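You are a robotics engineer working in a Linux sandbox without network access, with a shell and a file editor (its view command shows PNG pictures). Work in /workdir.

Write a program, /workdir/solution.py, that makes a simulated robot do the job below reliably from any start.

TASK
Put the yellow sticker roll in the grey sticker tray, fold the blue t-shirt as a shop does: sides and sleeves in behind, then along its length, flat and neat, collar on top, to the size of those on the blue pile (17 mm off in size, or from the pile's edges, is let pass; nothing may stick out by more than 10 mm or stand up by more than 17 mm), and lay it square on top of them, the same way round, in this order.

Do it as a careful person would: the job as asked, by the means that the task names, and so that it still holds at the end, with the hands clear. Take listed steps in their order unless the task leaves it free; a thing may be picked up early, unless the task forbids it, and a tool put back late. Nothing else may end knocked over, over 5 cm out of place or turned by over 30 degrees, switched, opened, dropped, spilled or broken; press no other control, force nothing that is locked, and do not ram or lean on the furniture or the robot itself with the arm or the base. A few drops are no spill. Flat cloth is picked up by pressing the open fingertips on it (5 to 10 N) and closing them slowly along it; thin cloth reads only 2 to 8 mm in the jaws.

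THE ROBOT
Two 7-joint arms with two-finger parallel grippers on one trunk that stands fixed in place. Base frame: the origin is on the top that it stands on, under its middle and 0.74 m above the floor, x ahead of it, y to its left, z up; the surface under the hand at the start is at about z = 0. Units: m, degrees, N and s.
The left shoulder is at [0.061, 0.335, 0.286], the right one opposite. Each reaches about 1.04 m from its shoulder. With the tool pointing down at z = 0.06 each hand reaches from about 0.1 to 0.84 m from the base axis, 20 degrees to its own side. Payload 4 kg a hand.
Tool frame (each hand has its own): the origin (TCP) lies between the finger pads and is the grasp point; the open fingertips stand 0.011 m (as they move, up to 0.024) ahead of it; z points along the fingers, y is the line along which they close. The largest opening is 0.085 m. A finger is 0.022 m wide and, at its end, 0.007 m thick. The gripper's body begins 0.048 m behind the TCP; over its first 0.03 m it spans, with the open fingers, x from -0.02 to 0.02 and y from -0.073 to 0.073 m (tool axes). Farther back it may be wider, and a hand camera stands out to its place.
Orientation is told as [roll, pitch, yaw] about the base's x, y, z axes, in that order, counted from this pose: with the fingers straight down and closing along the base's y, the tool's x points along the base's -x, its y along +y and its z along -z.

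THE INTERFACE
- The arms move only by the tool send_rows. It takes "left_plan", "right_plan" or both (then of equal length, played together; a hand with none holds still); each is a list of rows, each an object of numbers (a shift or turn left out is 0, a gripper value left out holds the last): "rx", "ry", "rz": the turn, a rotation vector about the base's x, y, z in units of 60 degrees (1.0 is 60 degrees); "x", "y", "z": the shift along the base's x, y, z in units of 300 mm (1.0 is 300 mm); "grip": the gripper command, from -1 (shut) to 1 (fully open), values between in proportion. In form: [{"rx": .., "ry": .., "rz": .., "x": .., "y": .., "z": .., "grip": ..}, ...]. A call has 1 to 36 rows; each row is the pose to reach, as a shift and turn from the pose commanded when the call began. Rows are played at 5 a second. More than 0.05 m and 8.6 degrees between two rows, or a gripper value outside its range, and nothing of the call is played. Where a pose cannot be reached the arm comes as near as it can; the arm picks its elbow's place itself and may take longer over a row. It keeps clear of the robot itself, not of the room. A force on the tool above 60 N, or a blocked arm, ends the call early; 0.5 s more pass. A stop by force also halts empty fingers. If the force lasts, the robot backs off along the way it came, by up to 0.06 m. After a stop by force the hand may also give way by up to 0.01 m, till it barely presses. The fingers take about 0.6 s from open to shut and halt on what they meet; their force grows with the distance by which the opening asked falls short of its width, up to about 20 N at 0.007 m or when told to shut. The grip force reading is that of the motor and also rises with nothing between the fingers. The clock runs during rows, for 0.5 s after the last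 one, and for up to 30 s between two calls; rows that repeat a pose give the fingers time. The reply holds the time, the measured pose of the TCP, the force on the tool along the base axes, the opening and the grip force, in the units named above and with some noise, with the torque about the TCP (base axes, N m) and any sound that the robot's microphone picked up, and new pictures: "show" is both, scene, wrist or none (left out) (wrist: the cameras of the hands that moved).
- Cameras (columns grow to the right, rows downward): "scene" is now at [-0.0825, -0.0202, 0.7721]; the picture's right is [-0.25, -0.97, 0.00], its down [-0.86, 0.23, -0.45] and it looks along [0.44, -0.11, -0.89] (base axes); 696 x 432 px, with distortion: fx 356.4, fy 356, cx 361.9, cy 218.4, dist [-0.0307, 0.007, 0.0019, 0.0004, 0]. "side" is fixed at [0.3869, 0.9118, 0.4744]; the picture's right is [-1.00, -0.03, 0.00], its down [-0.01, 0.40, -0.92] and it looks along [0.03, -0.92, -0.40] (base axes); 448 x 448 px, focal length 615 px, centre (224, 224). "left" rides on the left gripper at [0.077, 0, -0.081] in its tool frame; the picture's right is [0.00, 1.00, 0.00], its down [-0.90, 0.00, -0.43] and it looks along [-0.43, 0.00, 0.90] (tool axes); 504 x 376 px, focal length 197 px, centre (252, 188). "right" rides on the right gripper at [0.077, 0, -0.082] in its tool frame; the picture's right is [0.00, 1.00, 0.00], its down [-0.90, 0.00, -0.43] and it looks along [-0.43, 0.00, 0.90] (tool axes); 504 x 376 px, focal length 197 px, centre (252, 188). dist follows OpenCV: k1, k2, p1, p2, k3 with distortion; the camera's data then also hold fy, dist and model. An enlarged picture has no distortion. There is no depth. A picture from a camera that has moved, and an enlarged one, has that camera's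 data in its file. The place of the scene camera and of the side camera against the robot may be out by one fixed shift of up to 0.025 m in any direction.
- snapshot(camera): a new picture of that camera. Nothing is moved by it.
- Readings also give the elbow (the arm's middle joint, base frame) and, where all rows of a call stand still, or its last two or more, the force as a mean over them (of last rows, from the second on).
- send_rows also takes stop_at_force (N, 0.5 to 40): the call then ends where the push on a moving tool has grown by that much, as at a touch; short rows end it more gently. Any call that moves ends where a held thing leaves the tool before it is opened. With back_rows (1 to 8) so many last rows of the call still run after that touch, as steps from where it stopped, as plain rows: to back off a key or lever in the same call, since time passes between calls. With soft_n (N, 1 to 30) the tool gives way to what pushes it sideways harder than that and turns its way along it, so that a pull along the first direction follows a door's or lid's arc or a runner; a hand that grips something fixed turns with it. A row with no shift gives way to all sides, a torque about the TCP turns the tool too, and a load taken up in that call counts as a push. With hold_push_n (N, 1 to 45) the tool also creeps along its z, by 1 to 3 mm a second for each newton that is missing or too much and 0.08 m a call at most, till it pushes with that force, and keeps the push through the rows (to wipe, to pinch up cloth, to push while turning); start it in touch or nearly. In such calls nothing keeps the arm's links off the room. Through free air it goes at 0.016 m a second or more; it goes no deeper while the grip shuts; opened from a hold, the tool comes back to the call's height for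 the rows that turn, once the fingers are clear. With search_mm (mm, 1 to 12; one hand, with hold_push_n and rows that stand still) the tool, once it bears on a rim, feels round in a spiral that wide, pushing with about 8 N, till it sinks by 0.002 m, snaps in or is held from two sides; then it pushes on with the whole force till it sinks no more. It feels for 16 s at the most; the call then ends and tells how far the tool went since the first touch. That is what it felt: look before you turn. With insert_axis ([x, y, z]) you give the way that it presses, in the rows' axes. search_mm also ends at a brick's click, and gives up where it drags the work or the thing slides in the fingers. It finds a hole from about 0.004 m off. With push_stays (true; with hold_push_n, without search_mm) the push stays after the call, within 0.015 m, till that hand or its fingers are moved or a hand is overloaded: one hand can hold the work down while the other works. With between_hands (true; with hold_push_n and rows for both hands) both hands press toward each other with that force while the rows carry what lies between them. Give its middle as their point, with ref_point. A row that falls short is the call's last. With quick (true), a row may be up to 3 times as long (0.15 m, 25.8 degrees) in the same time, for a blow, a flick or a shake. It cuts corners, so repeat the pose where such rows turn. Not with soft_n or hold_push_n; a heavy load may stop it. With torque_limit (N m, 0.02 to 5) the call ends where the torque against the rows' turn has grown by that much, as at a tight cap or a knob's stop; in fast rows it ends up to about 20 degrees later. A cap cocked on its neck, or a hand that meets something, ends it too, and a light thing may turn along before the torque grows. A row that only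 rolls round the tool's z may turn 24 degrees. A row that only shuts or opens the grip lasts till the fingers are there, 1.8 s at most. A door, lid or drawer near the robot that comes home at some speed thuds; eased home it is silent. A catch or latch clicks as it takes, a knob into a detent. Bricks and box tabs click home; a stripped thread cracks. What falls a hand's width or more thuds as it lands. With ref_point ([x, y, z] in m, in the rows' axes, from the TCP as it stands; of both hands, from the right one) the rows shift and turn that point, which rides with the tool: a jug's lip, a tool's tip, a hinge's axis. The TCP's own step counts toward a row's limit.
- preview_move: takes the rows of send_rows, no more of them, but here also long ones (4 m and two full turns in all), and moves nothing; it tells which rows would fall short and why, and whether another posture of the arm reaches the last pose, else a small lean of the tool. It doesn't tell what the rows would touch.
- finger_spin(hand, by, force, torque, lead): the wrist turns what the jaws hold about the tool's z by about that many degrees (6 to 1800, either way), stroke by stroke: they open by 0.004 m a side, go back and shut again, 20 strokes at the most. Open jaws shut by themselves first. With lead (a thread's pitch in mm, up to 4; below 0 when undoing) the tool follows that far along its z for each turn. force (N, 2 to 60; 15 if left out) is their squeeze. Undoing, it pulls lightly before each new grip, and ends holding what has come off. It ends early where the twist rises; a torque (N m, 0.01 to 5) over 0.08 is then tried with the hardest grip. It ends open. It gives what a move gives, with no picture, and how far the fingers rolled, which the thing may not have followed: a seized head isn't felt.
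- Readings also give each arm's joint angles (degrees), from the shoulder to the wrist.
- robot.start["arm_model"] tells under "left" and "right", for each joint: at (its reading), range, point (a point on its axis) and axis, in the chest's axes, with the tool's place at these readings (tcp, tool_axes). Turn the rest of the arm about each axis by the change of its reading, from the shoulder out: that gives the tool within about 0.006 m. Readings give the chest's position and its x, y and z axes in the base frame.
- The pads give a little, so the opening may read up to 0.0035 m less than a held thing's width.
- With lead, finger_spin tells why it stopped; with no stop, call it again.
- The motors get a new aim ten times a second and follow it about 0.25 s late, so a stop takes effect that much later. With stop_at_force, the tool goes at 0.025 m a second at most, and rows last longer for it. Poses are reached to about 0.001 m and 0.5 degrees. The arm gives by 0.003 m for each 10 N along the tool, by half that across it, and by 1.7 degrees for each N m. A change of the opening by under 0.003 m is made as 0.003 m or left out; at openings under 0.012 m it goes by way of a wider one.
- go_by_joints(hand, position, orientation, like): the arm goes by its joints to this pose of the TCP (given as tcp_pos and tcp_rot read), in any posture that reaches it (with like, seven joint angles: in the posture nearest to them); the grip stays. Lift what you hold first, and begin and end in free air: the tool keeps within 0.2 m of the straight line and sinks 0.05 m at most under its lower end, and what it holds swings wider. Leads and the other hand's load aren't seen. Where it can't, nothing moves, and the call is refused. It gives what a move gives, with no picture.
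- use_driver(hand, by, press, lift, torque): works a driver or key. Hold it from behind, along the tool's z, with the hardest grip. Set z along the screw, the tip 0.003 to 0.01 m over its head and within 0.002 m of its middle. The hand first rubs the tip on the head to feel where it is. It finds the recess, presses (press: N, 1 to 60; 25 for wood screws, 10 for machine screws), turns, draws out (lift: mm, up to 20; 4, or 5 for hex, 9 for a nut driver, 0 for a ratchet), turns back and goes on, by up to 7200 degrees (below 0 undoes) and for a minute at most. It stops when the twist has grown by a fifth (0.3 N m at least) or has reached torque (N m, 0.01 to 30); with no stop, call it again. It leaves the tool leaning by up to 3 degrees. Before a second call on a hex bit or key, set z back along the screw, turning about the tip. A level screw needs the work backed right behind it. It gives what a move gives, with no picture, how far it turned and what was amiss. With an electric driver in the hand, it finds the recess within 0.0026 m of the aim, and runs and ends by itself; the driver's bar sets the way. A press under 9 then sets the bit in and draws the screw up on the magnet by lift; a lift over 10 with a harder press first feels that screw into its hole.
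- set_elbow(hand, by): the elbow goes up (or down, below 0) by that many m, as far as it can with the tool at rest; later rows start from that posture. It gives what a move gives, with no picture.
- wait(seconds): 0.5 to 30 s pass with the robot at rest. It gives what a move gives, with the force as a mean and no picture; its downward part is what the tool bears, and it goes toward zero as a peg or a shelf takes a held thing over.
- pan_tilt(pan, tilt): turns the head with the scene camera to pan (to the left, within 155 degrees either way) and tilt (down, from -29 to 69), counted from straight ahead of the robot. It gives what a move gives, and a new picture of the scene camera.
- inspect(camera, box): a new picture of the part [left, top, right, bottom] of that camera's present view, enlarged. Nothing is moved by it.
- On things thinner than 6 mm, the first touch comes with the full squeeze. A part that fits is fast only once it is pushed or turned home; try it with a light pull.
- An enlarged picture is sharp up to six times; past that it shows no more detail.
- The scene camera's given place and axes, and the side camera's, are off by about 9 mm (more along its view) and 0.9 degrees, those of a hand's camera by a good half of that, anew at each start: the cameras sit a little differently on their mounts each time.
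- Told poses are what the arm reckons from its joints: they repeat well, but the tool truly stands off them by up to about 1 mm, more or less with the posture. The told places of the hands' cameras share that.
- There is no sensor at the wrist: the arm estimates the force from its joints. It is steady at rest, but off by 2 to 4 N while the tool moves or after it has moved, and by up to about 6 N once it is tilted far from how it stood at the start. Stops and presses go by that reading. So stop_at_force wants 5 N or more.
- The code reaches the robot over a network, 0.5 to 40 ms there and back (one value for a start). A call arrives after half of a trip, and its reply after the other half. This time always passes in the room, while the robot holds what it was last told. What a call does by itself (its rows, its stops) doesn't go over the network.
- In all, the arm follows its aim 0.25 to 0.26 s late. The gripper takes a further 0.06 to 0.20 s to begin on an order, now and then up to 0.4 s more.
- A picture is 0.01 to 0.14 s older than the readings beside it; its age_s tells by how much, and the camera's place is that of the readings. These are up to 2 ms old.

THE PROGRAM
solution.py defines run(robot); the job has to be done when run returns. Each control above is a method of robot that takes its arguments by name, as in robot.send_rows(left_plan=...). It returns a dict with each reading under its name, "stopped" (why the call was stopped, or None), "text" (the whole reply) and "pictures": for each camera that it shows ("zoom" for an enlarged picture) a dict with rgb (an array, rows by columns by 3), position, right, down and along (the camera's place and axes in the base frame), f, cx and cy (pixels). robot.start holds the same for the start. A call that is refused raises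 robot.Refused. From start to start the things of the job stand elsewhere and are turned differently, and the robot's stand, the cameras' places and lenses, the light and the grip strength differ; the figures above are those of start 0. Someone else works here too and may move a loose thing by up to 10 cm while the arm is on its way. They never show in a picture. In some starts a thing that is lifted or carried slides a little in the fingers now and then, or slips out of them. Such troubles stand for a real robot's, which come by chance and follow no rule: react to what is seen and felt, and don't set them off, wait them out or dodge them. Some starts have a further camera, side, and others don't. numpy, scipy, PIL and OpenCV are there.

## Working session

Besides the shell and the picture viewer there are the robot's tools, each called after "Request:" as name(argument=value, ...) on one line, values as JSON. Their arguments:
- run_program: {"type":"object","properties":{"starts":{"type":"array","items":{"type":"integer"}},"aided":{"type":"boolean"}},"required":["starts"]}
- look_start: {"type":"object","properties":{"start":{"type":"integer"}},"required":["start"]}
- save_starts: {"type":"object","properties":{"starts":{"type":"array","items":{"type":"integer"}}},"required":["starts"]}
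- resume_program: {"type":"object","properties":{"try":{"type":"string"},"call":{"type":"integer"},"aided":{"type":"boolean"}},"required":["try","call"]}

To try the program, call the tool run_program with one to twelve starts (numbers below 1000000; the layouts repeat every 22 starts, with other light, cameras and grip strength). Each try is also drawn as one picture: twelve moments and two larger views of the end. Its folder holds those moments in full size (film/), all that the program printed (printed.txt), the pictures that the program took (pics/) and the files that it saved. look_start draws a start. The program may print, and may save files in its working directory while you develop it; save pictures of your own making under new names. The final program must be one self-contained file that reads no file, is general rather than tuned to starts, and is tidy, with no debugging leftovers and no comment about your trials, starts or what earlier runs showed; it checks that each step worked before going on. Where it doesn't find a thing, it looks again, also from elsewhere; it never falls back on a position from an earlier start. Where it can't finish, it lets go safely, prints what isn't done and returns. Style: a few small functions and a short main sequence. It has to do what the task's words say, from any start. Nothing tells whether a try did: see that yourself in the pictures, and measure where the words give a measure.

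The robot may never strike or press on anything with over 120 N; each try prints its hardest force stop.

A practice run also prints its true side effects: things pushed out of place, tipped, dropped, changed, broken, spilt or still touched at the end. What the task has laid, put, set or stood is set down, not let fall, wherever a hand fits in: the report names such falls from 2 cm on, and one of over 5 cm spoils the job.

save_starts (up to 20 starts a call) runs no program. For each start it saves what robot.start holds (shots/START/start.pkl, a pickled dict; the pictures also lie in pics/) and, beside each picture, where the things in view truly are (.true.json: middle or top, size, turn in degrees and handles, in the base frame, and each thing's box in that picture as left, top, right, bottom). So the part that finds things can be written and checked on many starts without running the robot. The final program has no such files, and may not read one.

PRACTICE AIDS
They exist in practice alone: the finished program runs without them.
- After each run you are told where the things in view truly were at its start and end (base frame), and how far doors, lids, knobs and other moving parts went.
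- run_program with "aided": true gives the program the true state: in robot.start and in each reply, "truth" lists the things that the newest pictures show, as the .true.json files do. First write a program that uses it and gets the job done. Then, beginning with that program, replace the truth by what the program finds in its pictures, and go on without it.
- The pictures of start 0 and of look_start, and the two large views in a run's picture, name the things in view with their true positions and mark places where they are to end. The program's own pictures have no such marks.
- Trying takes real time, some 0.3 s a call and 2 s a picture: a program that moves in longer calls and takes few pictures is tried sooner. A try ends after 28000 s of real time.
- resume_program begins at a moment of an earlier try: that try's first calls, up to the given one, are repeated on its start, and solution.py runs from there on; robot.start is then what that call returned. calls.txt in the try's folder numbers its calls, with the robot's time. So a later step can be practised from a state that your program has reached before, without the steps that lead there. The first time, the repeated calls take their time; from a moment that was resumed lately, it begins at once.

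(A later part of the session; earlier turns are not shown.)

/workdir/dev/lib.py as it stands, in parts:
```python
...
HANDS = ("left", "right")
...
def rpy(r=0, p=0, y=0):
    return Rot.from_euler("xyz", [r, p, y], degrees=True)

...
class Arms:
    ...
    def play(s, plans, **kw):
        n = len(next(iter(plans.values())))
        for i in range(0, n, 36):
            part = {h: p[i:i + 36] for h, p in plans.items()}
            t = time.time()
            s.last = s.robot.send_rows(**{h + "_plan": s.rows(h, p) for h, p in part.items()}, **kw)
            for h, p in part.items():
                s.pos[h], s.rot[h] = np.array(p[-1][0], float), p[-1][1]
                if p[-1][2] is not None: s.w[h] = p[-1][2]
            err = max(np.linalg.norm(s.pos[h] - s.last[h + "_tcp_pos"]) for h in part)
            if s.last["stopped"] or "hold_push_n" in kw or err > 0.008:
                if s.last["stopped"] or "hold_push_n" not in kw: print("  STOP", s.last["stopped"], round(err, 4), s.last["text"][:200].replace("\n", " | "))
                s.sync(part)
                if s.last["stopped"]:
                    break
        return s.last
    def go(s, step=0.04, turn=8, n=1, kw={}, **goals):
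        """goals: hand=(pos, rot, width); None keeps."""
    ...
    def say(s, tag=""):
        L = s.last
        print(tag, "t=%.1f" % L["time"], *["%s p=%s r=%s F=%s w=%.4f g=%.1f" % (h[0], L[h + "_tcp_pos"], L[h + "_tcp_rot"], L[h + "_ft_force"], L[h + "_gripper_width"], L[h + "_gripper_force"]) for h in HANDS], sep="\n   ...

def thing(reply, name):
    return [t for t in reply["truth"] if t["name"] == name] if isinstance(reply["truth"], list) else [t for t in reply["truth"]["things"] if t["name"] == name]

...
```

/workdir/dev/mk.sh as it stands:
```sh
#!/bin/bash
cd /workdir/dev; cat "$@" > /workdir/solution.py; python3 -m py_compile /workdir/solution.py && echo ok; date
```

Request:
run_program(starts=[0], aided=true)

```text
start 0: the program ran to its end; ended at 20 s after 22 calls; force stops 0; side effects: none; picture: runs/003_start0/film.png
truly, at the start (base frame, m): yellow sticker roll middle [0.539, 0.252, 0.054], turned 94.0 degrees; day tray top [0.266, 0.289, 0.004], turned 103.0 degrees; blue t-shirt middle [0.389, -0.1, 0.002], its own corners (two of the hem, then the upper outer ends) [[0.62, 0.067, 0.002], [0.62, -0.266, 0.002], [0.274, -0.352, 0.003], [0.274, 0.152, 0.003]], the middle of its top edge [0.186, -0.1, 0.002], 100% lying open; folded blue t-shirt middle [0.513, 0.246, 0.031], turned 95.0 degrees; folded blue t-shirt middle [0.511, 0.251, 0.01], turned 93.0 degrees; pliers middle [0.27, 0.588, 0.068], turned 170.0 degrees; grey sticker tray middle [0.266, 0.289, 0.011], turned 103.0 degrees
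truly, at the end (base frame, m): yellow sticker roll middle [0.539, 0.252, 0.054], turned 94.0 degrees; day tray top [0.266, 0.289, 0.004], turned 103.0 degrees; blue t-shirt middle [0.4, -0.092, 0.003], its own corners (two of the hem, then the upper outer ends) [[0.623, 0.045, 0.005], [0.634, -0.248, 0.002], [0.289, -0.345, 0.002], [0.291, 0.157, 0.001]], the middle of its top edge [0.198, -0.093, 0.002], 100% lying open; folded blue t-shirt middle [0.513, 0.246, 0.031], turned 95.0 degrees; folded blue t-shirt middle [0.511, 0.251, 0.01], turned 93.0 degrees
ne 0.0131 time: 16.5 | left_tcp_pos: [0.5985, 0.0015, 0.085] | left_tcp_rot: [-0.4, -0.1, -0.5] | left_ft_force: [1.2, 0.0, 0.4] | left_torque: [-0.03, 0.33, 0.04] | left_gripper_width: 0.0036 | left_gripper_force: 19.7 | le
 | t=16.5 | l p=[0.5985, 0.0015, 0.085] r=[-0.4, -0.1, -0.5] F=[1.2, 0.0, 0.4] w=0.0036 g=19.7 | r p=[0.3501, -0.2502, 0.2802] r=[0.0, 0.0, 0.0] F=[-0.7, -0.6, 0.2] w=0.0853 g=0.1
118.943044424057
[{'name': 'blue t-shirt', 'centre': [0.4, -0.094, 0.005], 'corners': [[0.232, 0.06, 0.002], [0.299, -0.352, 0.003], [0.634, -0.248, 0.002], [0.622, 0.008, 0.012]], 'top_z': 0.071, 'own_corners': [[0.618, 0.003, 0.059], [0.634, -0.248, 0.002], [0.289, -0.345, 0.002], [0.294, 0.156, 0.002]], 'lies_open': 0.98, 'neck': [0.198, -0.093, 0.002]}]
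  STOP None 0.0851 time: 17.3 | left_tcp_pos: [0.5971, -0.0021, 0.0826] | left_tcp_rot: [-0.4, -0.6, -1.0] | left_ft_force: [1.4, 1.0, 0.0] | left_torque: [-0.08, 0.4, 0.09] | left_gripper_width: 0.0036 | left_gripper_force: 20.1 | l
 | t=17.3 | l p=[0.5971, -0.0021, 0.0826] r=[-0.4, -0.6, -1.0] F=[1.4, 1.0, 0.0] w=0.0036 g=20.1 | r p=[0.3501, -0.2502, 0.2802] r=[0.0, 0.0, 0.0] F=[-0.7, -0.6, 0.2] w=0.0853 g=0.0
135.79396533966064
[{'name': 'blue t-shirt', 'centre': [0.4, -0.094, 0.005], 'corners': [[0.232, 0.06, 0.002], [0.299, -0.352, 0.003], [0.634, -0.248, 0.002], [0.622, 0.009, 0.011]], 'top_z': 0.069, 'own_corners': [[0.618, -0.001, 0.057], [0.634, -0.248, 0.002], [0.289, -0.345, 0.002], [0.294, 0.156, 0.002]], 'lies_open': 0.98, 'neck': [0.198, -0.093, 0.002]}]
 | t=19.6 | l p=[0.5978, -0.0023, 0.0826] r=[-0.5, -0.5, -1.0] F=[1.5, 0.6, 0.3] w=0.0399 g=0.1 | r p=[0.3501, -0.2502, 0.2802] r=[0.0, 0.0, 0.0] F=[-0.7, -0.6, 0.2] w=0.0853 g=0.0
  STOP None 0.1087 time: 20.4 | left_tcp_pos: [0.5957, -0.0081, 0.0905] | left_tcp_rot: [-0.4, -0.7, -1.8] | left_ft_force: [0.0, 0.6, 0.5] | left_torque: [0.01, 0.14, 0.02] | left_gripper_width: 0.0399 | left_gripper_force: 0.1 | le
 | t=20.4 | l p=[0.5957, -0.0081, 0.0905] r=[-0.4, -0.7, -1.8] F=[0.0, 0.6, 0.5] w=0.0399 g=0.1 | r p=[0.3502, -0.2502, 0.2802] r=[0.0, 0.0, 0.0] F=[-0.8, -0.6, 0.2] w=0.0853 g=0.0
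148.5963830947876
[{'name': 'blue t-shirt', 'centre': [0.4, -0.092, 0.003], 'corners': [[0.291, 0.157, 0.001], [0.289, -0.345, 0.002], [0.634, -0.248, 0.002], [0.623, 0.048, 0.016]], 'top_z': 0.02, 'own_corners': [[0.623, 0.045, 0.005], [0.634, -0.248, 0.002], [0.289, -0.345, 0.002], [0.291, 0.157, 0.001]], 'lies_open': 1.0, 'neck': [0.198, -0.093, 0.002]}]
```

```bash
cd /workdir/runs/003_start0; ls . pics film; cut -c1-420 printed.txt | tail -n +2; cat calls.txt
```

```text
.:
calls.txt
film
film.png
pics
printed.txt
solution.py

film:
00_0s.png
01_0s.png
02_6s.png
03_6s.png
04_6s.png
05_12s.png
06_12s.png
07_17s.png
08_17s.png
09_17s.png
10_20s.png
11_20s.png

pics:
000_left.json
000_left.png
000_right.json
000_right.png
000_scene.json
000_scene.png
000_side.json
000_side.png
001_zoom.json
001_zoom.png
002_zoom.json
002_zoom.png
003_zoom.json
003_zoom.png
008_left.json
008_left.png
011_left.json
011_left.png
013_left.json
013_left.png
014_side.json
014_side.png
016_left.json
016_left.png
017_side.json
017_side.png
020_left.json
020_left.png
021_side.json
021_side.png
024_left.json
024_left.png
025_side.json
025_side.png
pics 1.595557689666748
 | t=3.6 | l p=[0.5998, 0.0629, 0.1507] r=[0.0, 0.0, 0.1] F=[0.4, 0.0, 0.3] w=0.0403 g=0.1 | r p=[0.3502, -0.2502, 0.2802] r=[0.0, 0.0, 0.0] F=[-0.8, -0.6, 0.2] w=0.0853 g=0.0
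5.1703760623931885
 | t=5.5 | l p=[0.5995, 0.0617, 0.0351] r=[0.0, 0.0, 0.1] F=[1.1, 0.1, 0.4] w=0.0403 g=0.1 | r p=[0.3501, -0.2502, 0.2802] r=[0.0, 0.0, 0.0] F=[-0.8, -0.5, 0.2] w=0.0853 g=0.1
7.448242664337158
  STOP stopped in row 7 (left hand): the force on the tool changed by as much as was asked; the commanded pose now lies on the row's line, as far along as the tool got 0.015 time: 7.5 | left_tcp_pos: [0.601, 0.0609, 0.0249] | left_tcp_rot: [-0.4, -0.1, 0.1] | left_ft_force: [0.3, 0.1, 2.1] | left_torque: [0.11, 0.27, 0.07] | left_gripper_width: 0.0403 | left_gripper_force: 0.0 | left_j
 | t=7.5 | l p=[0.601, 0.0609, 0.0249] r=[-0.4, -0.1, 0.1] F=[0.3, 0.1, 2.1] w=0.0403 g=0.0 | r p=[0.3501, -0.2502, 0.2802] r=[0.0, 0.0, 0.0] F=[-0.8, -0.5, 0.2] w=0.0853 g=0.0
time: 7.5
left_tcp_pos: [0.601, 0.0609, 0.0249]
left_tcp_rot: [-0.4, -0.1, 0.1]
left_ft_force: [0.3, 0.1, 2.1]
left_torque: [0.11, 0.27, 0.07]
left_gripper_width: 0.0403
left_gripper_force: 0.0
left_joint angles: [53.1, 69.1, 63.0, 71.7, -60.8, 73.1, -170.9]
left_elbow: [0.304, 0.02, 0.4309]
right_tcp_pos: [0.3501, -0.2502, 0.2802]
right_tcp_rot: [0.0, 0.0, 0.0]
right_ft_force: [-0.8, -0.5, 0.2]
right_torque: [0.17, -0.06, -0.02]
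right_gripper_width: 0.0853
right_gripper_force: 0.0
right_joint angles: [4.8, 1.5, -10.6, 110.3, 0.3, 68.1, 164.5]
right_elbow: [0.071, -0.3351, 0.706]
left joints allow a turn about the tool's z of: [360.0, 0.0]
chest position: [0.0001, 0.0001, 0.2859]
chest axes: [[1.0, 0.0, 0.0], [0.0, 1.0, 0.0], [0.0, 0.0, 1.0]]
head pan, tilt: [-14.6, 63.1]
stopped in row 7 (left hand): the force on the tool changed by as much as was asked; the commanded pose now lies on the row's line, as far along as the tool got 17.292804956436157
 | t=12.0 | l p=[0.6009, 0.0603, 0.0263] r=[-0.2, 0.0, -0.1] F=[0.5, -0.6, 6.9] w=0.0040 g=19.9 | r p=[0.3501, -0.2502, 0.2802] r=[0.0, 0.0, 0.0] F=[-0.8, -0.5, 0.2] w=0.0853 g=0.1
time: 12.0
left_tcp_pos: [0.6009, 0.0603, 0.0263]
left_tcp_rot: [-0.2, 0.0, -0.1]
left_ft_force: [0.5, -0.6, 6.9]
left_mean force: [0.44, -1.28, 7.13]
left_torque: [-0.06, 0.23, 0.01]
left_gripper_width: 0.004
left_gripper_force: 19.9
left_joint angles: [53.1, 69.0, 62.9, 71.3, -60.4, 73.3, -171.2]
left_elbow: [0.304, 0.02, 0.4309]
right_tcp_pos: [0.3501, -0.2502, 0.2802]
right_tcp_rot: [0.0, 0.0, 0.0]
right_ft_force: [-0.8, -0.5, 0.2]
right_mean force: [-0.78, -0.56, 0.2]
right_torque: [0.19, -0.06, -0.02]
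right_gripper_width: 0.0853
right_gripper_force: 0.1
right_joint angles: [4.8, 1.5, -10.6, 110.3, 0.3, 68.1, 164.5]
right_elbow: [0.071, -0.3351, 0.706]
left joints allow a turn about the tool's z of: [360.0, 0.0]
chest position: [0.0001, 0.0001, 0.2859]
chest axes: [[1.0, 0.0, 0.0001], [0.0, 1.0, 0.0], [-0.0001, 0.0, 1.0]]
head pan, tilt: [-14.6, 63.1] 51.11318850517273
 | t=13.9 | l p=[0.5998, 0.0415, 0.0723] r=[0.0, 0.0, 0.0] F=[0.4, 0.4, 0.8] w=0.0036 g=19.2 | r p=[0.3501, -0.2502, 0.2802] r=[0.0, 0.0, 0.0] F=[-0.7, -0.6, 0.1] w=0.0853 g=0.0
76.58337736129761
[{'name': 'blue t-shirt', 'centre': [0.397, -0.092, 0.004], 'corners': [[0.28, 0.157, 0.002], [0.29, -0.347, 0.002], [0.634, -0.248, 0.002], [0.62, 0.044, 0.047]], 'top_z': 0.059, 'own_corners': [[0.62, 0.044, 0.047], [0.634, -0.248, 0.002], [0.29, -0.347, 0.002], [0.28, 0.157, 0.002]], 'lies_open': 1.0, 'neck': [0.195, -0.097, 0.002]}]
  STOP None 0.0131 time: 16.5 | left_tcp_pos: [0.5985, 0.0015, 0.085] | left_tcp_rot: [-0.4, -0.1, -0.5] | left_ft_force: [1.2, 0.0, 0.4] | left_torque: [-0.03, 0.33, 0.04] | left_gripper_width: 0.0036 | left_gripper_force: 19.7 | le
 | t=16.5 | l p=[0.5985, 0.0015, 0.085] r=[-0.4, -0.1, -0.5] F=[1.2, 0.0, 0.4] w=0.0036 g=19.7 | r p=[0.3501, -0.2502, 0.2802] r=[0.0, 0.0, 0.0] F=[-0.7, -0.6, 0.2] w=0.0853 g=0.1
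118.943044424057
[{'name': 'blue t-shirt', 'centre': [0.4, -0.094, 0.005], 'corners': [[0.232, 0.06, 0.002], [0.299, -0.352, 0.003], [0.634, -0.248, 0.002], [0.622, 0.008, 0.012]], 'top_z': 0.071, 'own_corners': [[0.618, 0.003, 0.059], [0.634, -0.248, 0.002], [0.289, -0.345, 0.002], [0.294, 0.156, 0.002]], 'lies_open': 0.98, 'neck': [0.198, -0.093, 0.002]}]
  STOP None 0.0851 time: 17.3 | left_tcp_pos: [0.5971, -0.0021, 0.0826] | left_tcp_rot: [-0.4, -0.6, -1.0] | left_ft_force: [1.4, 1.0, 0.0] | left_torque: [-0.08, 0.4, 0.09] | left_gripper_width: 0.0036 | left_gripper_force: 20.1 | l
 | t=17.3 | l p=[0.5971, -0.0021, 0.0826] r=[-0.4, -0.6, -1.0] F=[1.4, 1.0, 0.0] w=0.0036 g=20.1 | r p=[0.3501, -0.2502, 0.2802] r=[0.0, 0.0, 0.0] F=[-0.7, -0.6, 0.2] w=0.0853 g=0.0
135.79396533966064
[{'name': 'blue t-shirt', 'centre': [0.4, -0.094, 0.005], 'corners': [[0.232, 0.06, 0.002], [0.299, -0.352, 0.003], [0.634, -0.248, 0.002], [0.622, 0.009, 0.011]], 'top_z': 0.069, 'own_corners': [[0.618, -0.001, 0.057], [0.634, -0.248, 0.002], [0.289, -0.345, 0.002], [0.294, 0.156, 0.002]], 'lies_open': 0.98, 'neck': [0.198, -0.093, 0.002]}]
 | t=19.6 | l p=[0.5978, -0.0023, 0.0826] r=[-0.5, -0.5, -1.0] F=[1.5, 0.6, 0.3] w=0.0399 g=0.1 | r p=[0.3501, -0.2502, 0.2802] r=[0.0, 0.0, 0.0] F=[-0.7, -0.6, 0.2] w=0.0853 g=0.0
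  STOP None 0.1087 time: 20.4 | left_tcp_pos: [0.5957, -0.0081, 0.0905] | left_tcp_rot: [-0.4, -0.7, -1.8] | left_ft_force: [0.0, 0.6, 0.5] | left_torque: [0.01, 0.14, 0.02] | left_gripper_width: 0.0399 | left_gripper_force: 0.1 | le
 | t=20.4 | l p=[0.5957, -0.0081, 0.0905] r=[-0.4, -0.7, -1.8] F=[0.0, 0.6, 0.5] w=0.0399 g=0.1 | r p=[0.3502, -0.2502, 0.2802] r=[0.0, 0.0, 0.0] F=[-0.8, -0.6, 0.2] w=0.0853 g=0.0
148.5963830947876
[{'name': 'blue t-shirt', 'centre': [0.4, -0.092, 0.003], 'corners': [[0.291, 0.157, 0.001], [0.289, -0.345, 0.002], [0.634, -0.248, 0.002], [0.623, 0.048, 0.016]], 'top_z': 0.02, 'own_corners': [[0.623, 0.045, 0.005], [0.634, -0.248, 0.002], [0.289, -0.345, 0.002], [0.291, 0.157, 0.001]], 'lies_open': 1.0, 'neck': [0.198, -0.093, 0.002]}]
1 0.1 s inspect
2 0.1 s inspect
3 0.1 s inspect
4 3.6 s send_rows
5 5.5 s send_rows
6 7.5 s send_rows
7 7.5 s snapshot
8 12.0 s send_rows
9 12.0 s snapshot
10 13.9 s send_rows
11 14.0 s snapshot
12 14.0 s snapshot
13 16.5 s send_rows
14 16.5 s snapshot
15 16.5 s snapshot
16 17.3 s send_rows
17 17.3 s snapshot
18 17.3 s snapshot
19 19.6 s send_rows
20 20.4 s send_rows
21 20.4 s snapshot
22 20.4 s snapshot
```

View /workdir/runs/003_start0/film.png

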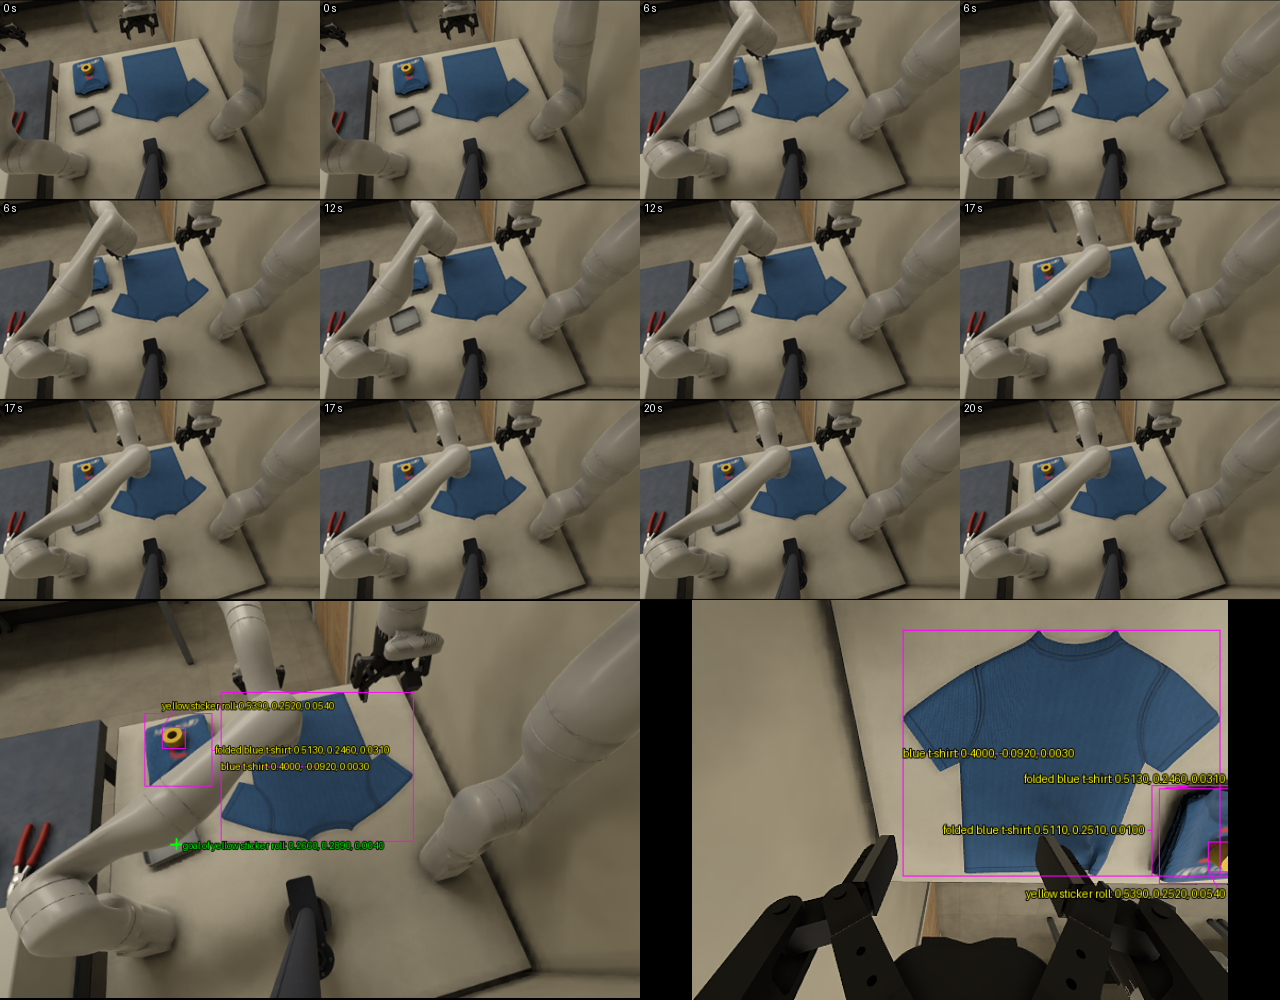

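```bash
cd /workdir/dev; cat > mont.py <<'E'
#!/usr/bin/env python3
import sys,cv2,numpy as np,os
# mont.py out cols height files...
out,cols,H=sys.argv[1],int(sys.argv[2]),int(sys.argv[3])
ims=[]
for f in sys.argv[4:]:
    im=cv2.imread(f); im=cv2.resize(im,(int(im.shape[1]*H/im.shape[0]),H),interpolation=cv2.INTER_CUBIC if H>im.shape[0] else cv2.INTER_AREA)
    cv2.putText(im,os.path.basename(f)[:-4],(4,14),0,0.5,(0,255,255),1); ims.append(im)
rows=[np.hstack(ims[i:i+cols]) for i in range(0,len(ims),cols)]
W=max(r.shape[1] for r in rows)
cv2.imwrite('/workdir/pics/'+out+'.png',np.vstack([np.pad(r,((0,0),(0,W-r.shape[1]),(0,0))) for r in rows]))
E
chmod +x mont.py; cd ../runs/003_start0/pics; ../../../dev/mont.py a 2 500 001_zoom.png 002_zoom.png 003_zoom.png; ../../../dev/mont.py b 3 376 008_left.png 011_left.png 013_left.png 014_side.png 016_left.png 017_side.png 021_side.png 024_left.png 025_side.png; cat 001_zoom.json; python3 -c "
import cv2;print(cv2.imread('001_zoom.png').shape,cv2.imread('003_zoom.png').shape)"
```

```text
{"position": [-0.0825, -0.0202, 0.7721], "right": [-0.2526, -0.9676, 0.0], "down": [-0.8631, 0.2254, -0.4519], "along": [0.4372, -0.1142, -0.8921], "f": 1320.1, "cx": 954.7, "cy": 428.4, "age_s": 0.047}(434, 696, 3) (434, 696, 3)
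```

View /workdir/pics/a.png

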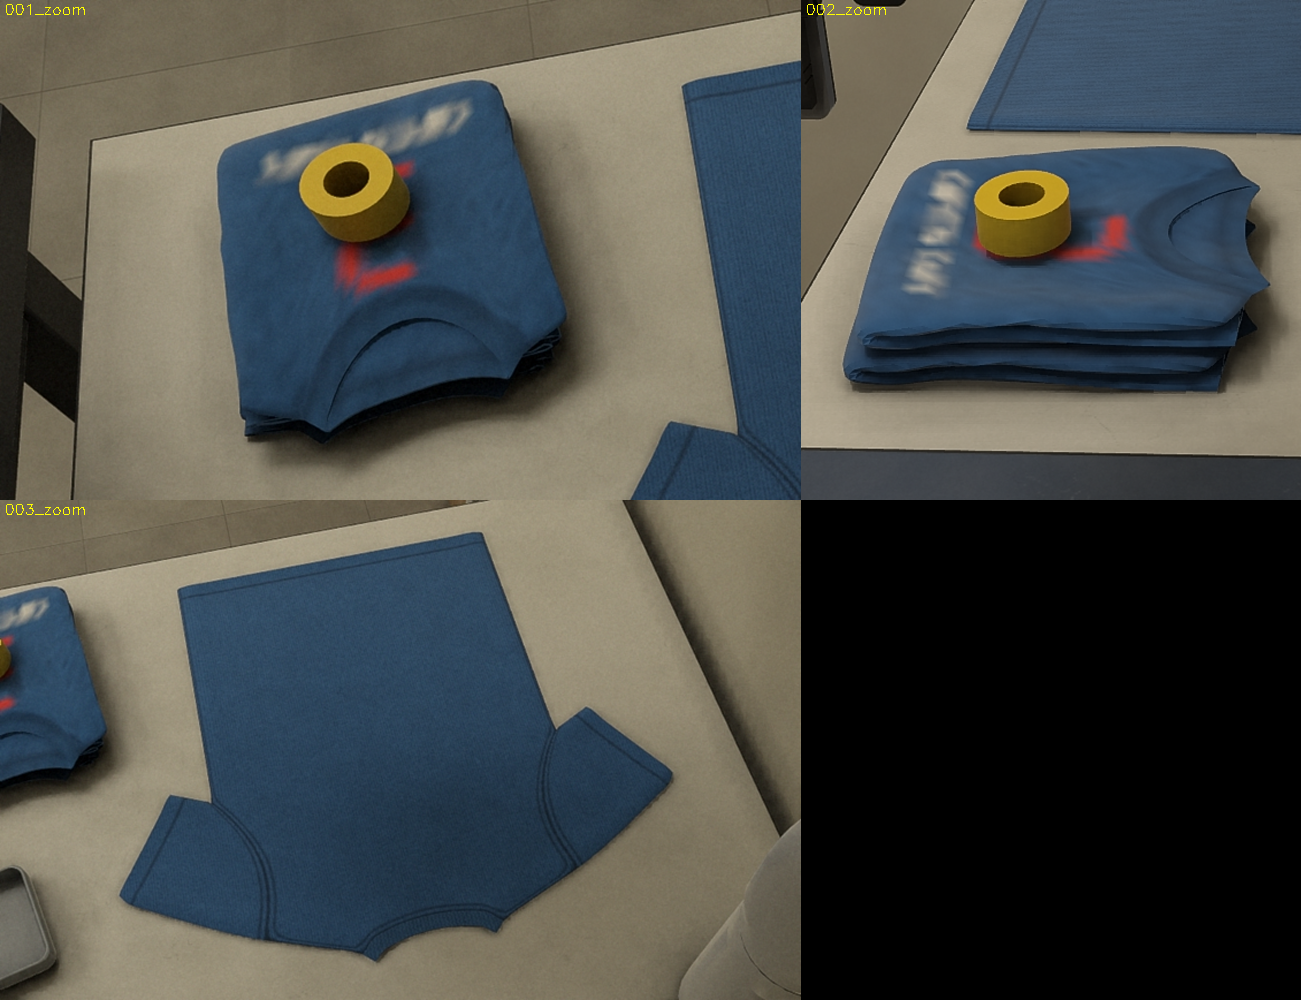

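View /workdir/pics/b.png

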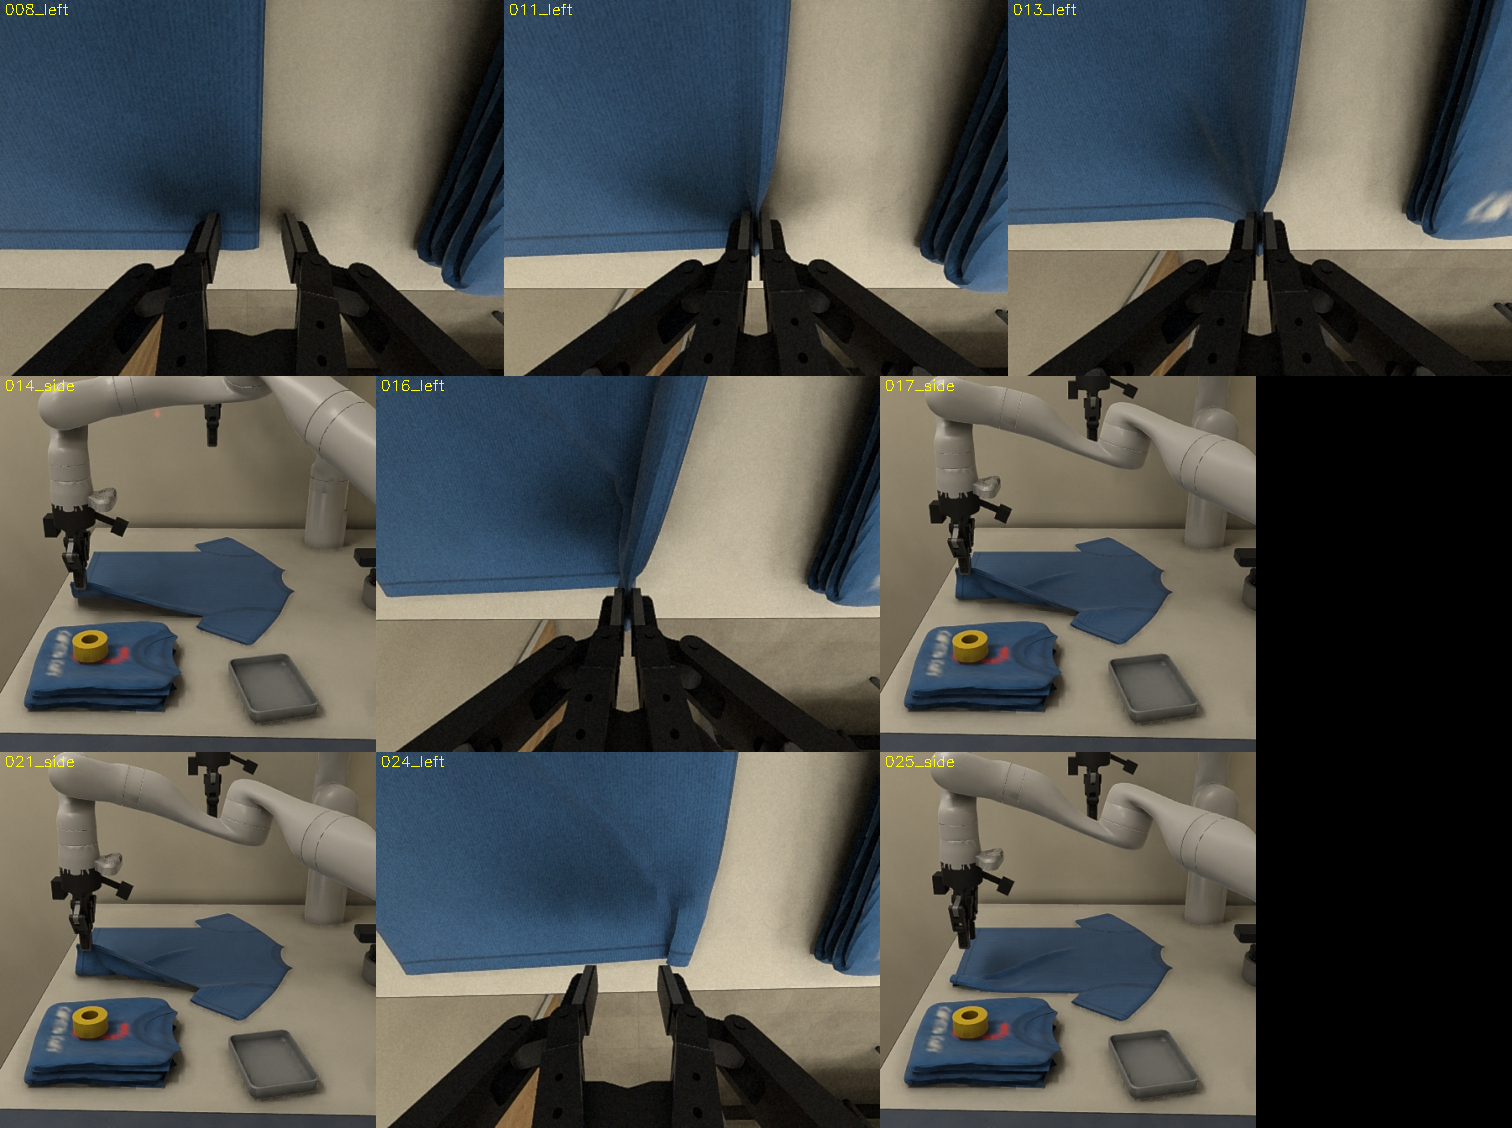

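```bash
cd /workdir/dev; which gcc g++ cc clang; python3 -c "import numba" ; python3 -c "import matplotlib"; cat > vis.py <<'E'
import json, numpy as np, cv2
def load(path):
    path = path[:-4] if path.endswith('.png') else path
    d = json.load(open(path + '.json')); d = {k: (np.array(v) if isinstance(v, list) else v) for k, v in d.items()}
    d['rgb'] = cv2.imread(path + '.png')[..., ::-1].copy(); return d
def project(pic, P):
    d = np.asarray(P, float) - pic['position']
    z = d @ pic['along']; x, y = d @ pic['right'] / z, d @ pic['down'] / z
    if pic.get('dist') is not None:
        k1, k2, p1, p2, k3 = pic['dist']; r = x * x + y * y; s = 1 + r * (k1 + r * (k2 + r * k3))
        x, y = x * s + 2 * p1 * x * y + p2 * (r + 2 * x * x), y * s + p1 * (r + 2 * y * y) + 2 * p2 * x * y
    return np.stack([pic['f'] * x + pic['cx'], pic.get('fy', pic['f']) * y + pic['cy']], -1)
def ortho(pic, z=0.0, xr=(0.05, 0.72), yr=(-0.55, 0.45), res=0.001, grid=True):
    xs = np.arange(xr[1], xr[0], -res); ys = np.arange(yr[1], yr[0], -res)
    X, Y = np.meshgrid(xs, ys, indexing='ij')
    uv = project(pic, np.stack([X, Y, np.full_like(X, z)], -1)).astype(np.float32) - 0.5
    im = cv2.remap(pic['rgb'], uv[..., 0], uv[..., 1], cv2.INTER_CUBIC)[..., ::-1].copy()
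    if grid:
        for x in np.arange(np.ceil(xr[0] / .05) * .05, xr[1], .05):
            for y in np.arange(np.ceil(yr[0] / .05) * .05, yr[1], .05):
                c = (int(round((yr[1] - y) / res)), int(round((xr[1] - x) / res))); cv2.drawMarker(im, c, (0, 255, 255), 0, 5)
            cv2.putText(im, '%.2f' % x, (0, int((xr[1] - x) / res) + 4), 0, 0.35, (0, 255, 255))
        for y in np.arange(np.ceil(yr[0] / .05) * .05, yr[1], .05):
            cv2.putText(im, '%.2f' % y, (int((yr[1] - y) / res) - 14, 10), 0, 0.35, (0, 255, 255))
    return im
E
python3 - <<'E'
import sys; sys.path.insert(0,'/workdir/dev')
from vis import *
a=ortho(load('/workdir/runs/003_start0/pics/003_zoom'),0.002,(0.12,0.70),(-0.42,0.2),0.0008)
b=ortho(load('/workdir/shots/11/pics/000_scene'),0.002,(-0.1,0.77),(-0.62,0.45),0.0012)
h=max(a.shape[0],b.shape[0])
cv2.imwrite('/workdir/pics/a.png',np.hstack([np.pad(i,((0,h-i.shape[0]),(0,0),(0,0))) for i in (a,b)]))
E
```

```text
which: no gcc in (/usr/local/sbin:/usr/local/bin:/usr/sbin:/usr/bin:/sbin:/bin)
which: no g++ in (/usr/local/sbin:/usr/local/bin:/usr/sbin:/usr/bin:/sbin:/bin)
which: no cc in (/usr/local/sbin:/usr/local/bin:/usr/sbin:/usr/bin:/sbin:/bin)
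which: no clang in (/usr/local/sbin:/usr/local/bin:/usr/sbin:/usr/bin:/sbin:/bin)
Traceback (most recent call last):
  File "<string>", line 1, in <module>
    import numba
ModuleNotFoundError: No module named 'numba'
Traceback (most recent call last):
  File "<string>", line 1, in <module>
    import matplotlib
ModuleNotFoundError: No module named 'matplotlib'
```

View /workdir/pics/a.png

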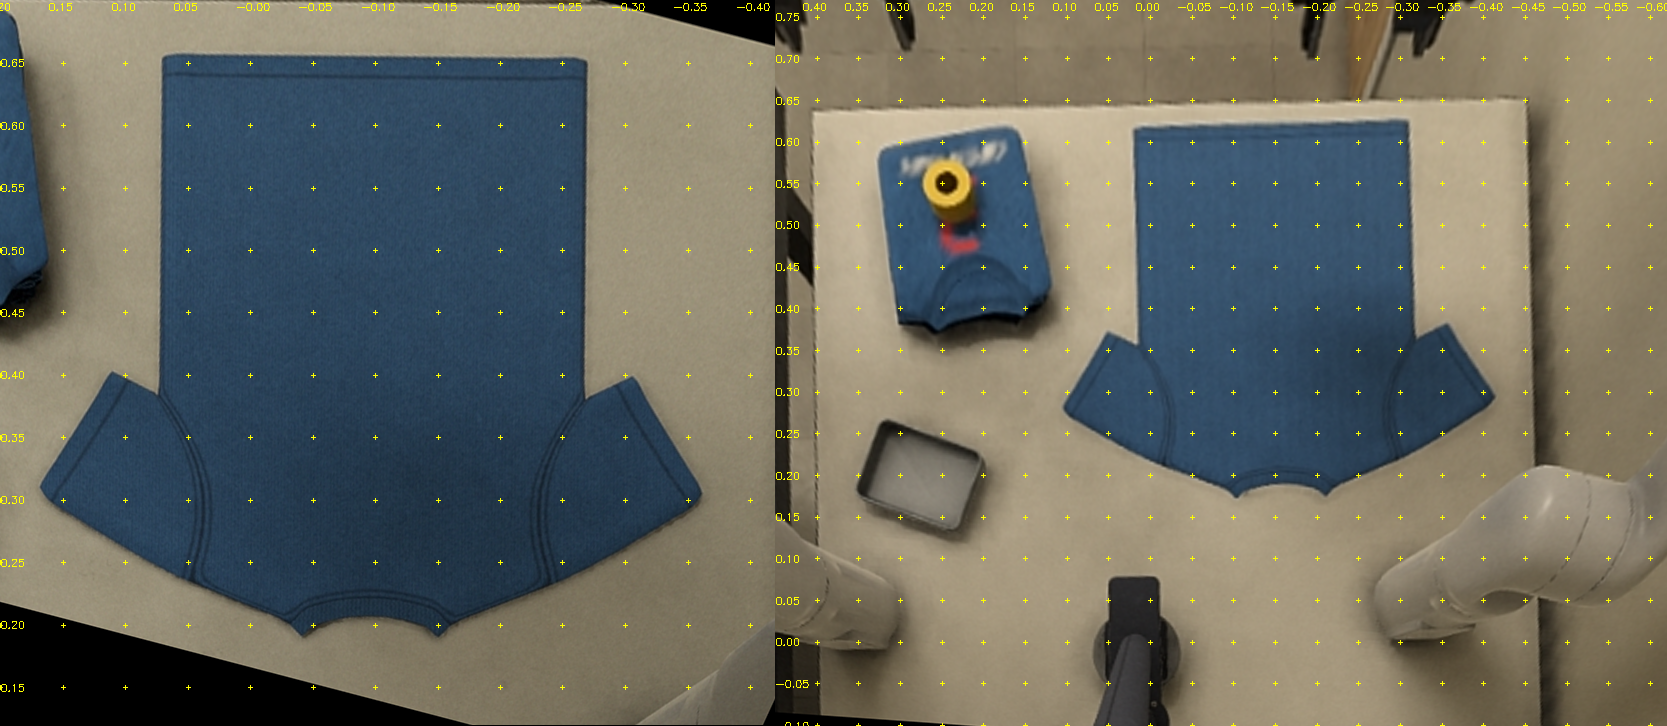

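```bash
cd /workdir/dev; python3 - <<'E'
s=open('lib.py').read()
s=s.replace('''s.last["text"][:200].replace("\\n", " | "))''','''s.last["text"].split("\\n")[-1][:300])''')
s+='''
def shirt_frame(reply):
    sh = thing(reply, "blue t-shirt")[0]
    c = np.array(sh["own_corners"])[:, :2]
    n = np.array(sh["neck"])[:2]
    u = (c[0] + c[1]) / 2 - n
    a = np.arctan2(u[1], u[0])
    return n, a

def place(n, a):
    u, v = np.array([np.cos(a), np.sin(a)]), np.array([-np.sin(a), np.cos(a)])
    return lambda U, V, z: np.array([*(n + U * u + V * v), z])

def tip(w):
    return 0.0242 - 0.057 * (1 - np.sqrt(1 - ((w / 2 - 0.005) / 0.057) ** 2))

def sh(r):
    t = thing(r, "blue t-shirt")
    if t: print("   shirt", {k: v for k, v in t[0].items() if k not in ("name", "box")})

def joints(A):
    print("   J", A.last["left_joint angles"], A.last["left_elbow"], A.last["right_joint angles"], A.last["right_elbow"])
'''
open('lib.py','w').write(s)
E
cat > e2.py <<'E'
def run(robot):
    A = Arms(robot); T0=time.time()
    n, a = shirt_frame(robot.start); P = place(n, a); yaw = np.degrees(a)
    var = 0 if abs(n[1]+0.1)<0.005 else 1
    W = 0.0945
    w = 0.028
    g = {"left": (0.108, 0.212), "right": (0.395, 0.135 if var==0 else 0.143)}   # inner finger's face
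    R = rpy(0,0,yaw-180)
    A.go(left=([0.36,0.25,0.25], rpy(0,0,-90), w), right=([0.5,-0.2,0.25], rpy(0,0,-90), w))
    A.go(**{h: (P(u, v+w/2, 0.10), R) for h,(u,v) in g.items()}); A.say(); joints(A)
    A.go(**{h: (P(u, v+w/2, tip(w)+0.008), R) for h,(u,v) in g.items()}); A.say(); print(time.time()-T0)
    A.go(n=2, kw=dict(show="wrist"), **{h: (P(u, v+w/2, tip(w)+0.0005), R) for h,(u,v) in g.items()}); A.say(); print(time.time()-T0)
    N=6
    plans = {h: [(P(u, v+max(ww,0.004)/2, tip(ww)+0.0005), R, ww) for ww in [*np.linspace(w,0,N+1)[1:],0]] for h,(u,v) in g.items()}
    if var==0: A.play(plans, show="wrist")
    else: A.play(plans, show="wrist", hold_push_n=7)
    A.say(); sh(A.last); print(time.time()-T0)
    def arc(u, v, t):
        L = v - W; vf = W - L + 0.006
        return P(u, v + (vf - v)*t, tip(0) + 0.001 + 0.7*L*np.sin(np.pi*t) + 0.012*t), rpy(0,0,yaw)*rpy(20*t,0,-180), 0
    def tcp(p, r, w):
        return p + r.apply([0,0,tip(0)]) - [0,0,tip(0)], r, w
    A.play({h: [tcp(*arc(u,v,t)) for t in np.linspace(0,0.5,7)[1:]] for h,(u,v) in g.items()}, show="both"); A.say(); sh(A.last); robot.snapshot(camera="side")
    A.play({h: [tcp(*arc(u,v,t)) for t in np.linspace(0.5,1,7)[1:]] for h,(u,v) in g.items()}, show="both"); A.say(); sh(A.last); joints(A); robot.snapshot(camera="side"); print(time.time()-T0)
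    A.go(n=2, left=(None,None,0.025), right=(None,None,0.025), kw=dict(show="wrist"))
    A.go(**{h: (A.pos[h]+[0,-0.02,0.12],) for h in HANDS}, kw=dict(show="wrist"));  sh(A.last)
    A.go(left=([0.35,0.25,0.25],R), right=([0.55,-0.15,0.25],R), kw=dict(show="both")); A.say(); sh(A.last)
    robot.inspect(camera="side", box=[60,170,380,330])
    print(time.time()-T0)
E
./mk.sh lib.py e2.py
```

```text
ok
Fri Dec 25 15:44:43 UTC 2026
```

Request:
run_program(starts=[0,2], aided=true)

```text
start 0: the program ran to its end; ended at 23 s after 13 calls; force stops 0; side effects: none; picture: runs/004_start0/film.png
truly, at the start (base frame, m): yellow sticker roll middle [0.539, 0.252, 0.054], turned 94.0 degrees; day tray top [0.266, 0.289, 0.004], turned 103.0 degrees; blue t-shirt middle [0.389, -0.1, 0.002], its own corners (two of the hem, then the upper outer ends) [[0.62, 0.067, 0.002], [0.62, -0.266, 0.002], [0.274, -0.352, 0.003], [0.274, 0.152, 0.003]], the middle of its top edge [0.186, -0.1, 0.002], 100% lying open; folded blue t-shirt middle [0.513, 0.246, 0.031], turned 95.0 degrees; folded blue t-shirt middle [0.511, 0.251, 0.01], turned 93.0 degrees; pliers middle [0.27, 0.588, 0.068], turned 170.0 degrees; grey sticker tray middle [0.266, 0.289, 0.011], turned 103.0 degrees
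truly, at the end (base frame, m): yellow sticker roll middle [0.539, 0.252, 0.054], turned 94.0 degrees; day tray top [0.266, 0.289, 0.004], turned 103.0 degrees; blue t-shirt middle [0.393, -0.125, 0.004], its own corners (two of the hem, then the upper outer ends) [[0.617, -0.047, 0.022], [0.621, -0.263, 0.002], [0.273, -0.344, 0.002], [0.291, -0.097, 0.024]], the middle of its top edge [0.192, -0.089, 0.002], 79% lying open; folded blue t-shirt middle [0.513, 0.246, 0.031], turned 95.0 degrees; folded blue t-shirt middle [0.511, 0.251, 0.01], turned 93.0 degrees; grey sticker tray middle [0.266, 0.289, 0.011], turned 103.0 degrees
hirt {'centre': [0.391, -0.095, 0.002], 'corners': [[0.26, 0.118, 0.009], [0.276, -0.346, 0.002], [0.623, -0.261, 0.002], [0.61, 0.048, 0.019]], 'top_z': 0.025, 'own_corners': [[0.61, 0.048, 0.019], [0.623, -0.261, 0.002], [0.276, -0.346, 0.002], [0.274, 0.128, 0.001]], 'lies_open': 1.0, 'neck': [0.19, -0.093, 0.002]}
58.43432664871216
 | t=16.6 | l p=[0.2933, 0.002, 0.1128] r=[9.7, 0.1, 179.9] F=[0.2, 0.1, -0.3] w=0.0023 g=19.7 | r p=[0.5808, 0.0021, 0.0589] r=[9.9, 0.2, 179.9] F=[-0.3, -0.7, 0.5] w=0.0032 g=4.3
   shirt {'centre': [0.392, -0.108, 0.011], 'corners': [[0.212, 0.028, 0.006], [0.275, -0.346, 0.002], [0.623, -0.261, 0.002], [0.62, 0.008, 0.004]], 'top_z': 0.096, 'own_corners': [[0.615, 0.006, 0.047], [0.623, -0.261, 0.002], [0.275, -0.346, 0.002], [0.285, 0.015, 0.075]], 'lies_open': 0.86, 'neck': [0.191, -0.092, 0.002]}
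 | t=19.3 | l p=[0.2936, -0.1088, 0.0356] r=[20.1, -0.1, -179.7] F=[0.5, 1.8, 0.8] w=0.0023 g=19.8 | r p=[0.5805, -0.0316, 0.0359] r=[19.8, 0.1, 179.8] F=[-1.5, -0.5, 1.7] w=0.0032 g=4.3
   shirt {'centre': [0.392, -0.128, 0.005], 'corners': [[0.198, -0.013, 0.004], [0.276, -0.346, 0.002], [0.623, -0.261, 0.002], [0.621, -0.008, 0.003]], 'top_z': 0.035, 'own_corners': [[0.614, -0.03, 0.024], [0.623, -0.261, 0.002], [0.276, -0.346, 0.002], [0.285, -0.101, 0.011]], 'lies_open': 0.77, 'neck': [0.192, -0.095, 0.002]}
   J [42.8, 41.5, -17.1, 113.9, -2.3, 9.5, -52.2] [0.2671, 0.1461, 0.602] [46.6, 65.0, 23.6, 53.6, -5.1, 74.9, -32.4] [0.3271, -0.0562, 0.4611]
110.5513927936554
  STOP None 0.0335 head pan, tilt: [-14.6, 63.1]
   shirt {'centre': [0.393, -0.125, 0.004], 'corners': [[0.198, -0.007, 0.003], [0.273, -0.344, 0.002], [0.621, -0.263, 0.002], [0.621, -0.002, 0.013]], 'top_z': 0.026, 'own_corners': [[0.617, -0.048, 0.022], [0.621, -0.263, 0.002], [0.273, -0.344, 0.002], [0.291, -0.097, 0.024]], 'lies_open': 0.79, 'neck': [0.192, -0.089, 0.002]}
  STOP None 0.3982 head pan, tilt: [-14.6, 63.1]
 | t=23.1 | l p=[0.2935, -0.1227, 0.1217] r=[20.1, -0.1, -179.7] F=[-0.6, 0.9, -1.5] w=0.0248 g=0.2 | r p=[0.5776, -0.0564, 0.1381] r=[18.1, -0.2, 180.0] F=[-1.2, -1.4, -0.4] w=0.0252 g=0.1
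   shirt {'centre': [0.393, -0.125, 0.004], 'corners': [[0.198, -0.007, 0.003], [0.273, -0.344, 0.002], [0.621, -0.263, 0.002], [0.621, -0.002, 0.013]], 'top_z': 0.026, 'own_corners': [[0.617, -0.047, 0.022], [0.621, -0.263, 0.002], [0.273, -0.344, 0.002], [0.291, -0.097, 0.024]], 'lies_open': 0.79, 'neck': [0.192, -0.089, 0.002]}
137.5273711681366

start 2: the program crashed; ended at 6 s after 5 calls; force stops 0; side effects: none; picture: runs/004_start2/film.png
truly, at the start (base frame, m): yellow sticker roll middle [0.531, 0.292, 0.054], turned 93.0 degrees; day tray top [0.185, 0.23, 0.004], turned 97.0 degrees; blue t-shirt middle [0.363, -0.133, 0.002], its own corners (two of the hem, then the upper outer ends) [[0.591, 0.038, 0.002], [0.598, -0.295, 0.002], [0.253, -0.388, 0.003], [0.243, 0.117, 0.003]], the middle of its top edge [0.16, -0.137, 0.002], 100% lying open; folded blue t-shirt middle [0.505, 0.285, 0.031], turned 94.0 degrees; folded blue t-shirt middle [0.503, 0.292, 0.01], turned 91.0 degrees; grey sticker tray middle [0.185, 0.23, 0.011], turned 97.0 degrees; pliers middle [0.27, 0.588, 0.068], turned 170.0 degrees
truly, at the end (base frame, m): yellow sticker roll middle [0.531, 0.292, 0.054], turned 93.0 degrees; day tray top [0.185, 0.23, 0.004], turned 97.0 degrees; blue t-shirt middle [0.363, -0.133, 0.002], its own corners (two of the hem, then the upper outer ends) [[0.591, 0.038, 0.002], [0.598, -0.295, 0.002], [0.253, -0.388, 0.003], [0.243, 0.117, 0.003]], the middle of its top edge [0.16, -0.137, 0.002], 100% lying open; grey sticker tray middle [0.185, 0.23, 0.011], turned 97.0 degrees; folded blue t-shirt middle [0.505, 0.285, 0.031], turned 94.0 degrees; folded blue t-shirt middle [0.503, 0.292, 0.01], turned 91.0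 degrees
  STOP None 0.2083 head pan, tilt: [-7.7, 68.8]
 | t=4.2 | l p=[0.3413, 0.2204, 0.2226] r=[0.1, -0.2, -106.1] F=[2.1, 1.3, 0.7] w=0.0283 g=0.0 | r p=[0.5134, -0.1437, 0.212] r=[0.0, -0.2, -112.4] F=[0.2, -1.8, 1.1] w=0.0280 g=0.1
   J [-19.0, 77.5, -130.2, 116.9, 57.5, 117.5, 175.4] [0.442, 0.478, 0.382] [17.5, 29.6, -7.6, 85.3, 4.3, 65.5, 41.7] [0.2591, -0.273, 0.652]
  STOP None 0.2366 head pan, tilt: [-7.7, 68.8]
 | t=5.0 | l p=[0.338, 0.2174, 0.2172] r=[0.0, -0.2, -107.5] F=[0.7, 0.6, -0.3] w=0.0283 g=0.0 | r p=[0.5167, -0.1259, 0.1949] r=[0.1, -0.1, -118.7] F=[2.4, -0.5, 0.7] w=0.0280 g=0.0
5.042523622512817
  STOP None 0.2321 head pan, tilt: [-7.7, 68.8]
 | t=5.7 | l p=[0.3331, 0.2113, 0.2099] r=[0.3, 0.2, -110.2] F=[1.4, -0.9, 0.3] w=0.0283 g=0.0 | r p=[0.5208, -0.109, 0.1752] r=[0.1, 0.0, -125.6] F=[-0.9, -0.8, 0.1] w=0.0280 g=0.0
6.475971937179565
Traceback (most recent call last):
  File "solution.py", line 113, in run
    else: A.play(plans, show="wrist", hold_push_n=7)
          ~~~~~~^^^^^^^^^^^^^^^^^^^^^^^^^^^^^^^^^^^^
  File "solution.py", line 41, in play
    s.last = s.robot.send_rows(**{h + "_plan": s.rows(h, p) for h, p in part.items()}, **kw)
             ~~~~~~~~~~~~~~~~~^^^^^^^^^^^^^^^^^^^^^^^^^^^^^^^^^^^^^^^^^^^^^^^^^^^^^^^^^^^^^^
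Refused: row 1 steps farther than a row can; nothing moved
```

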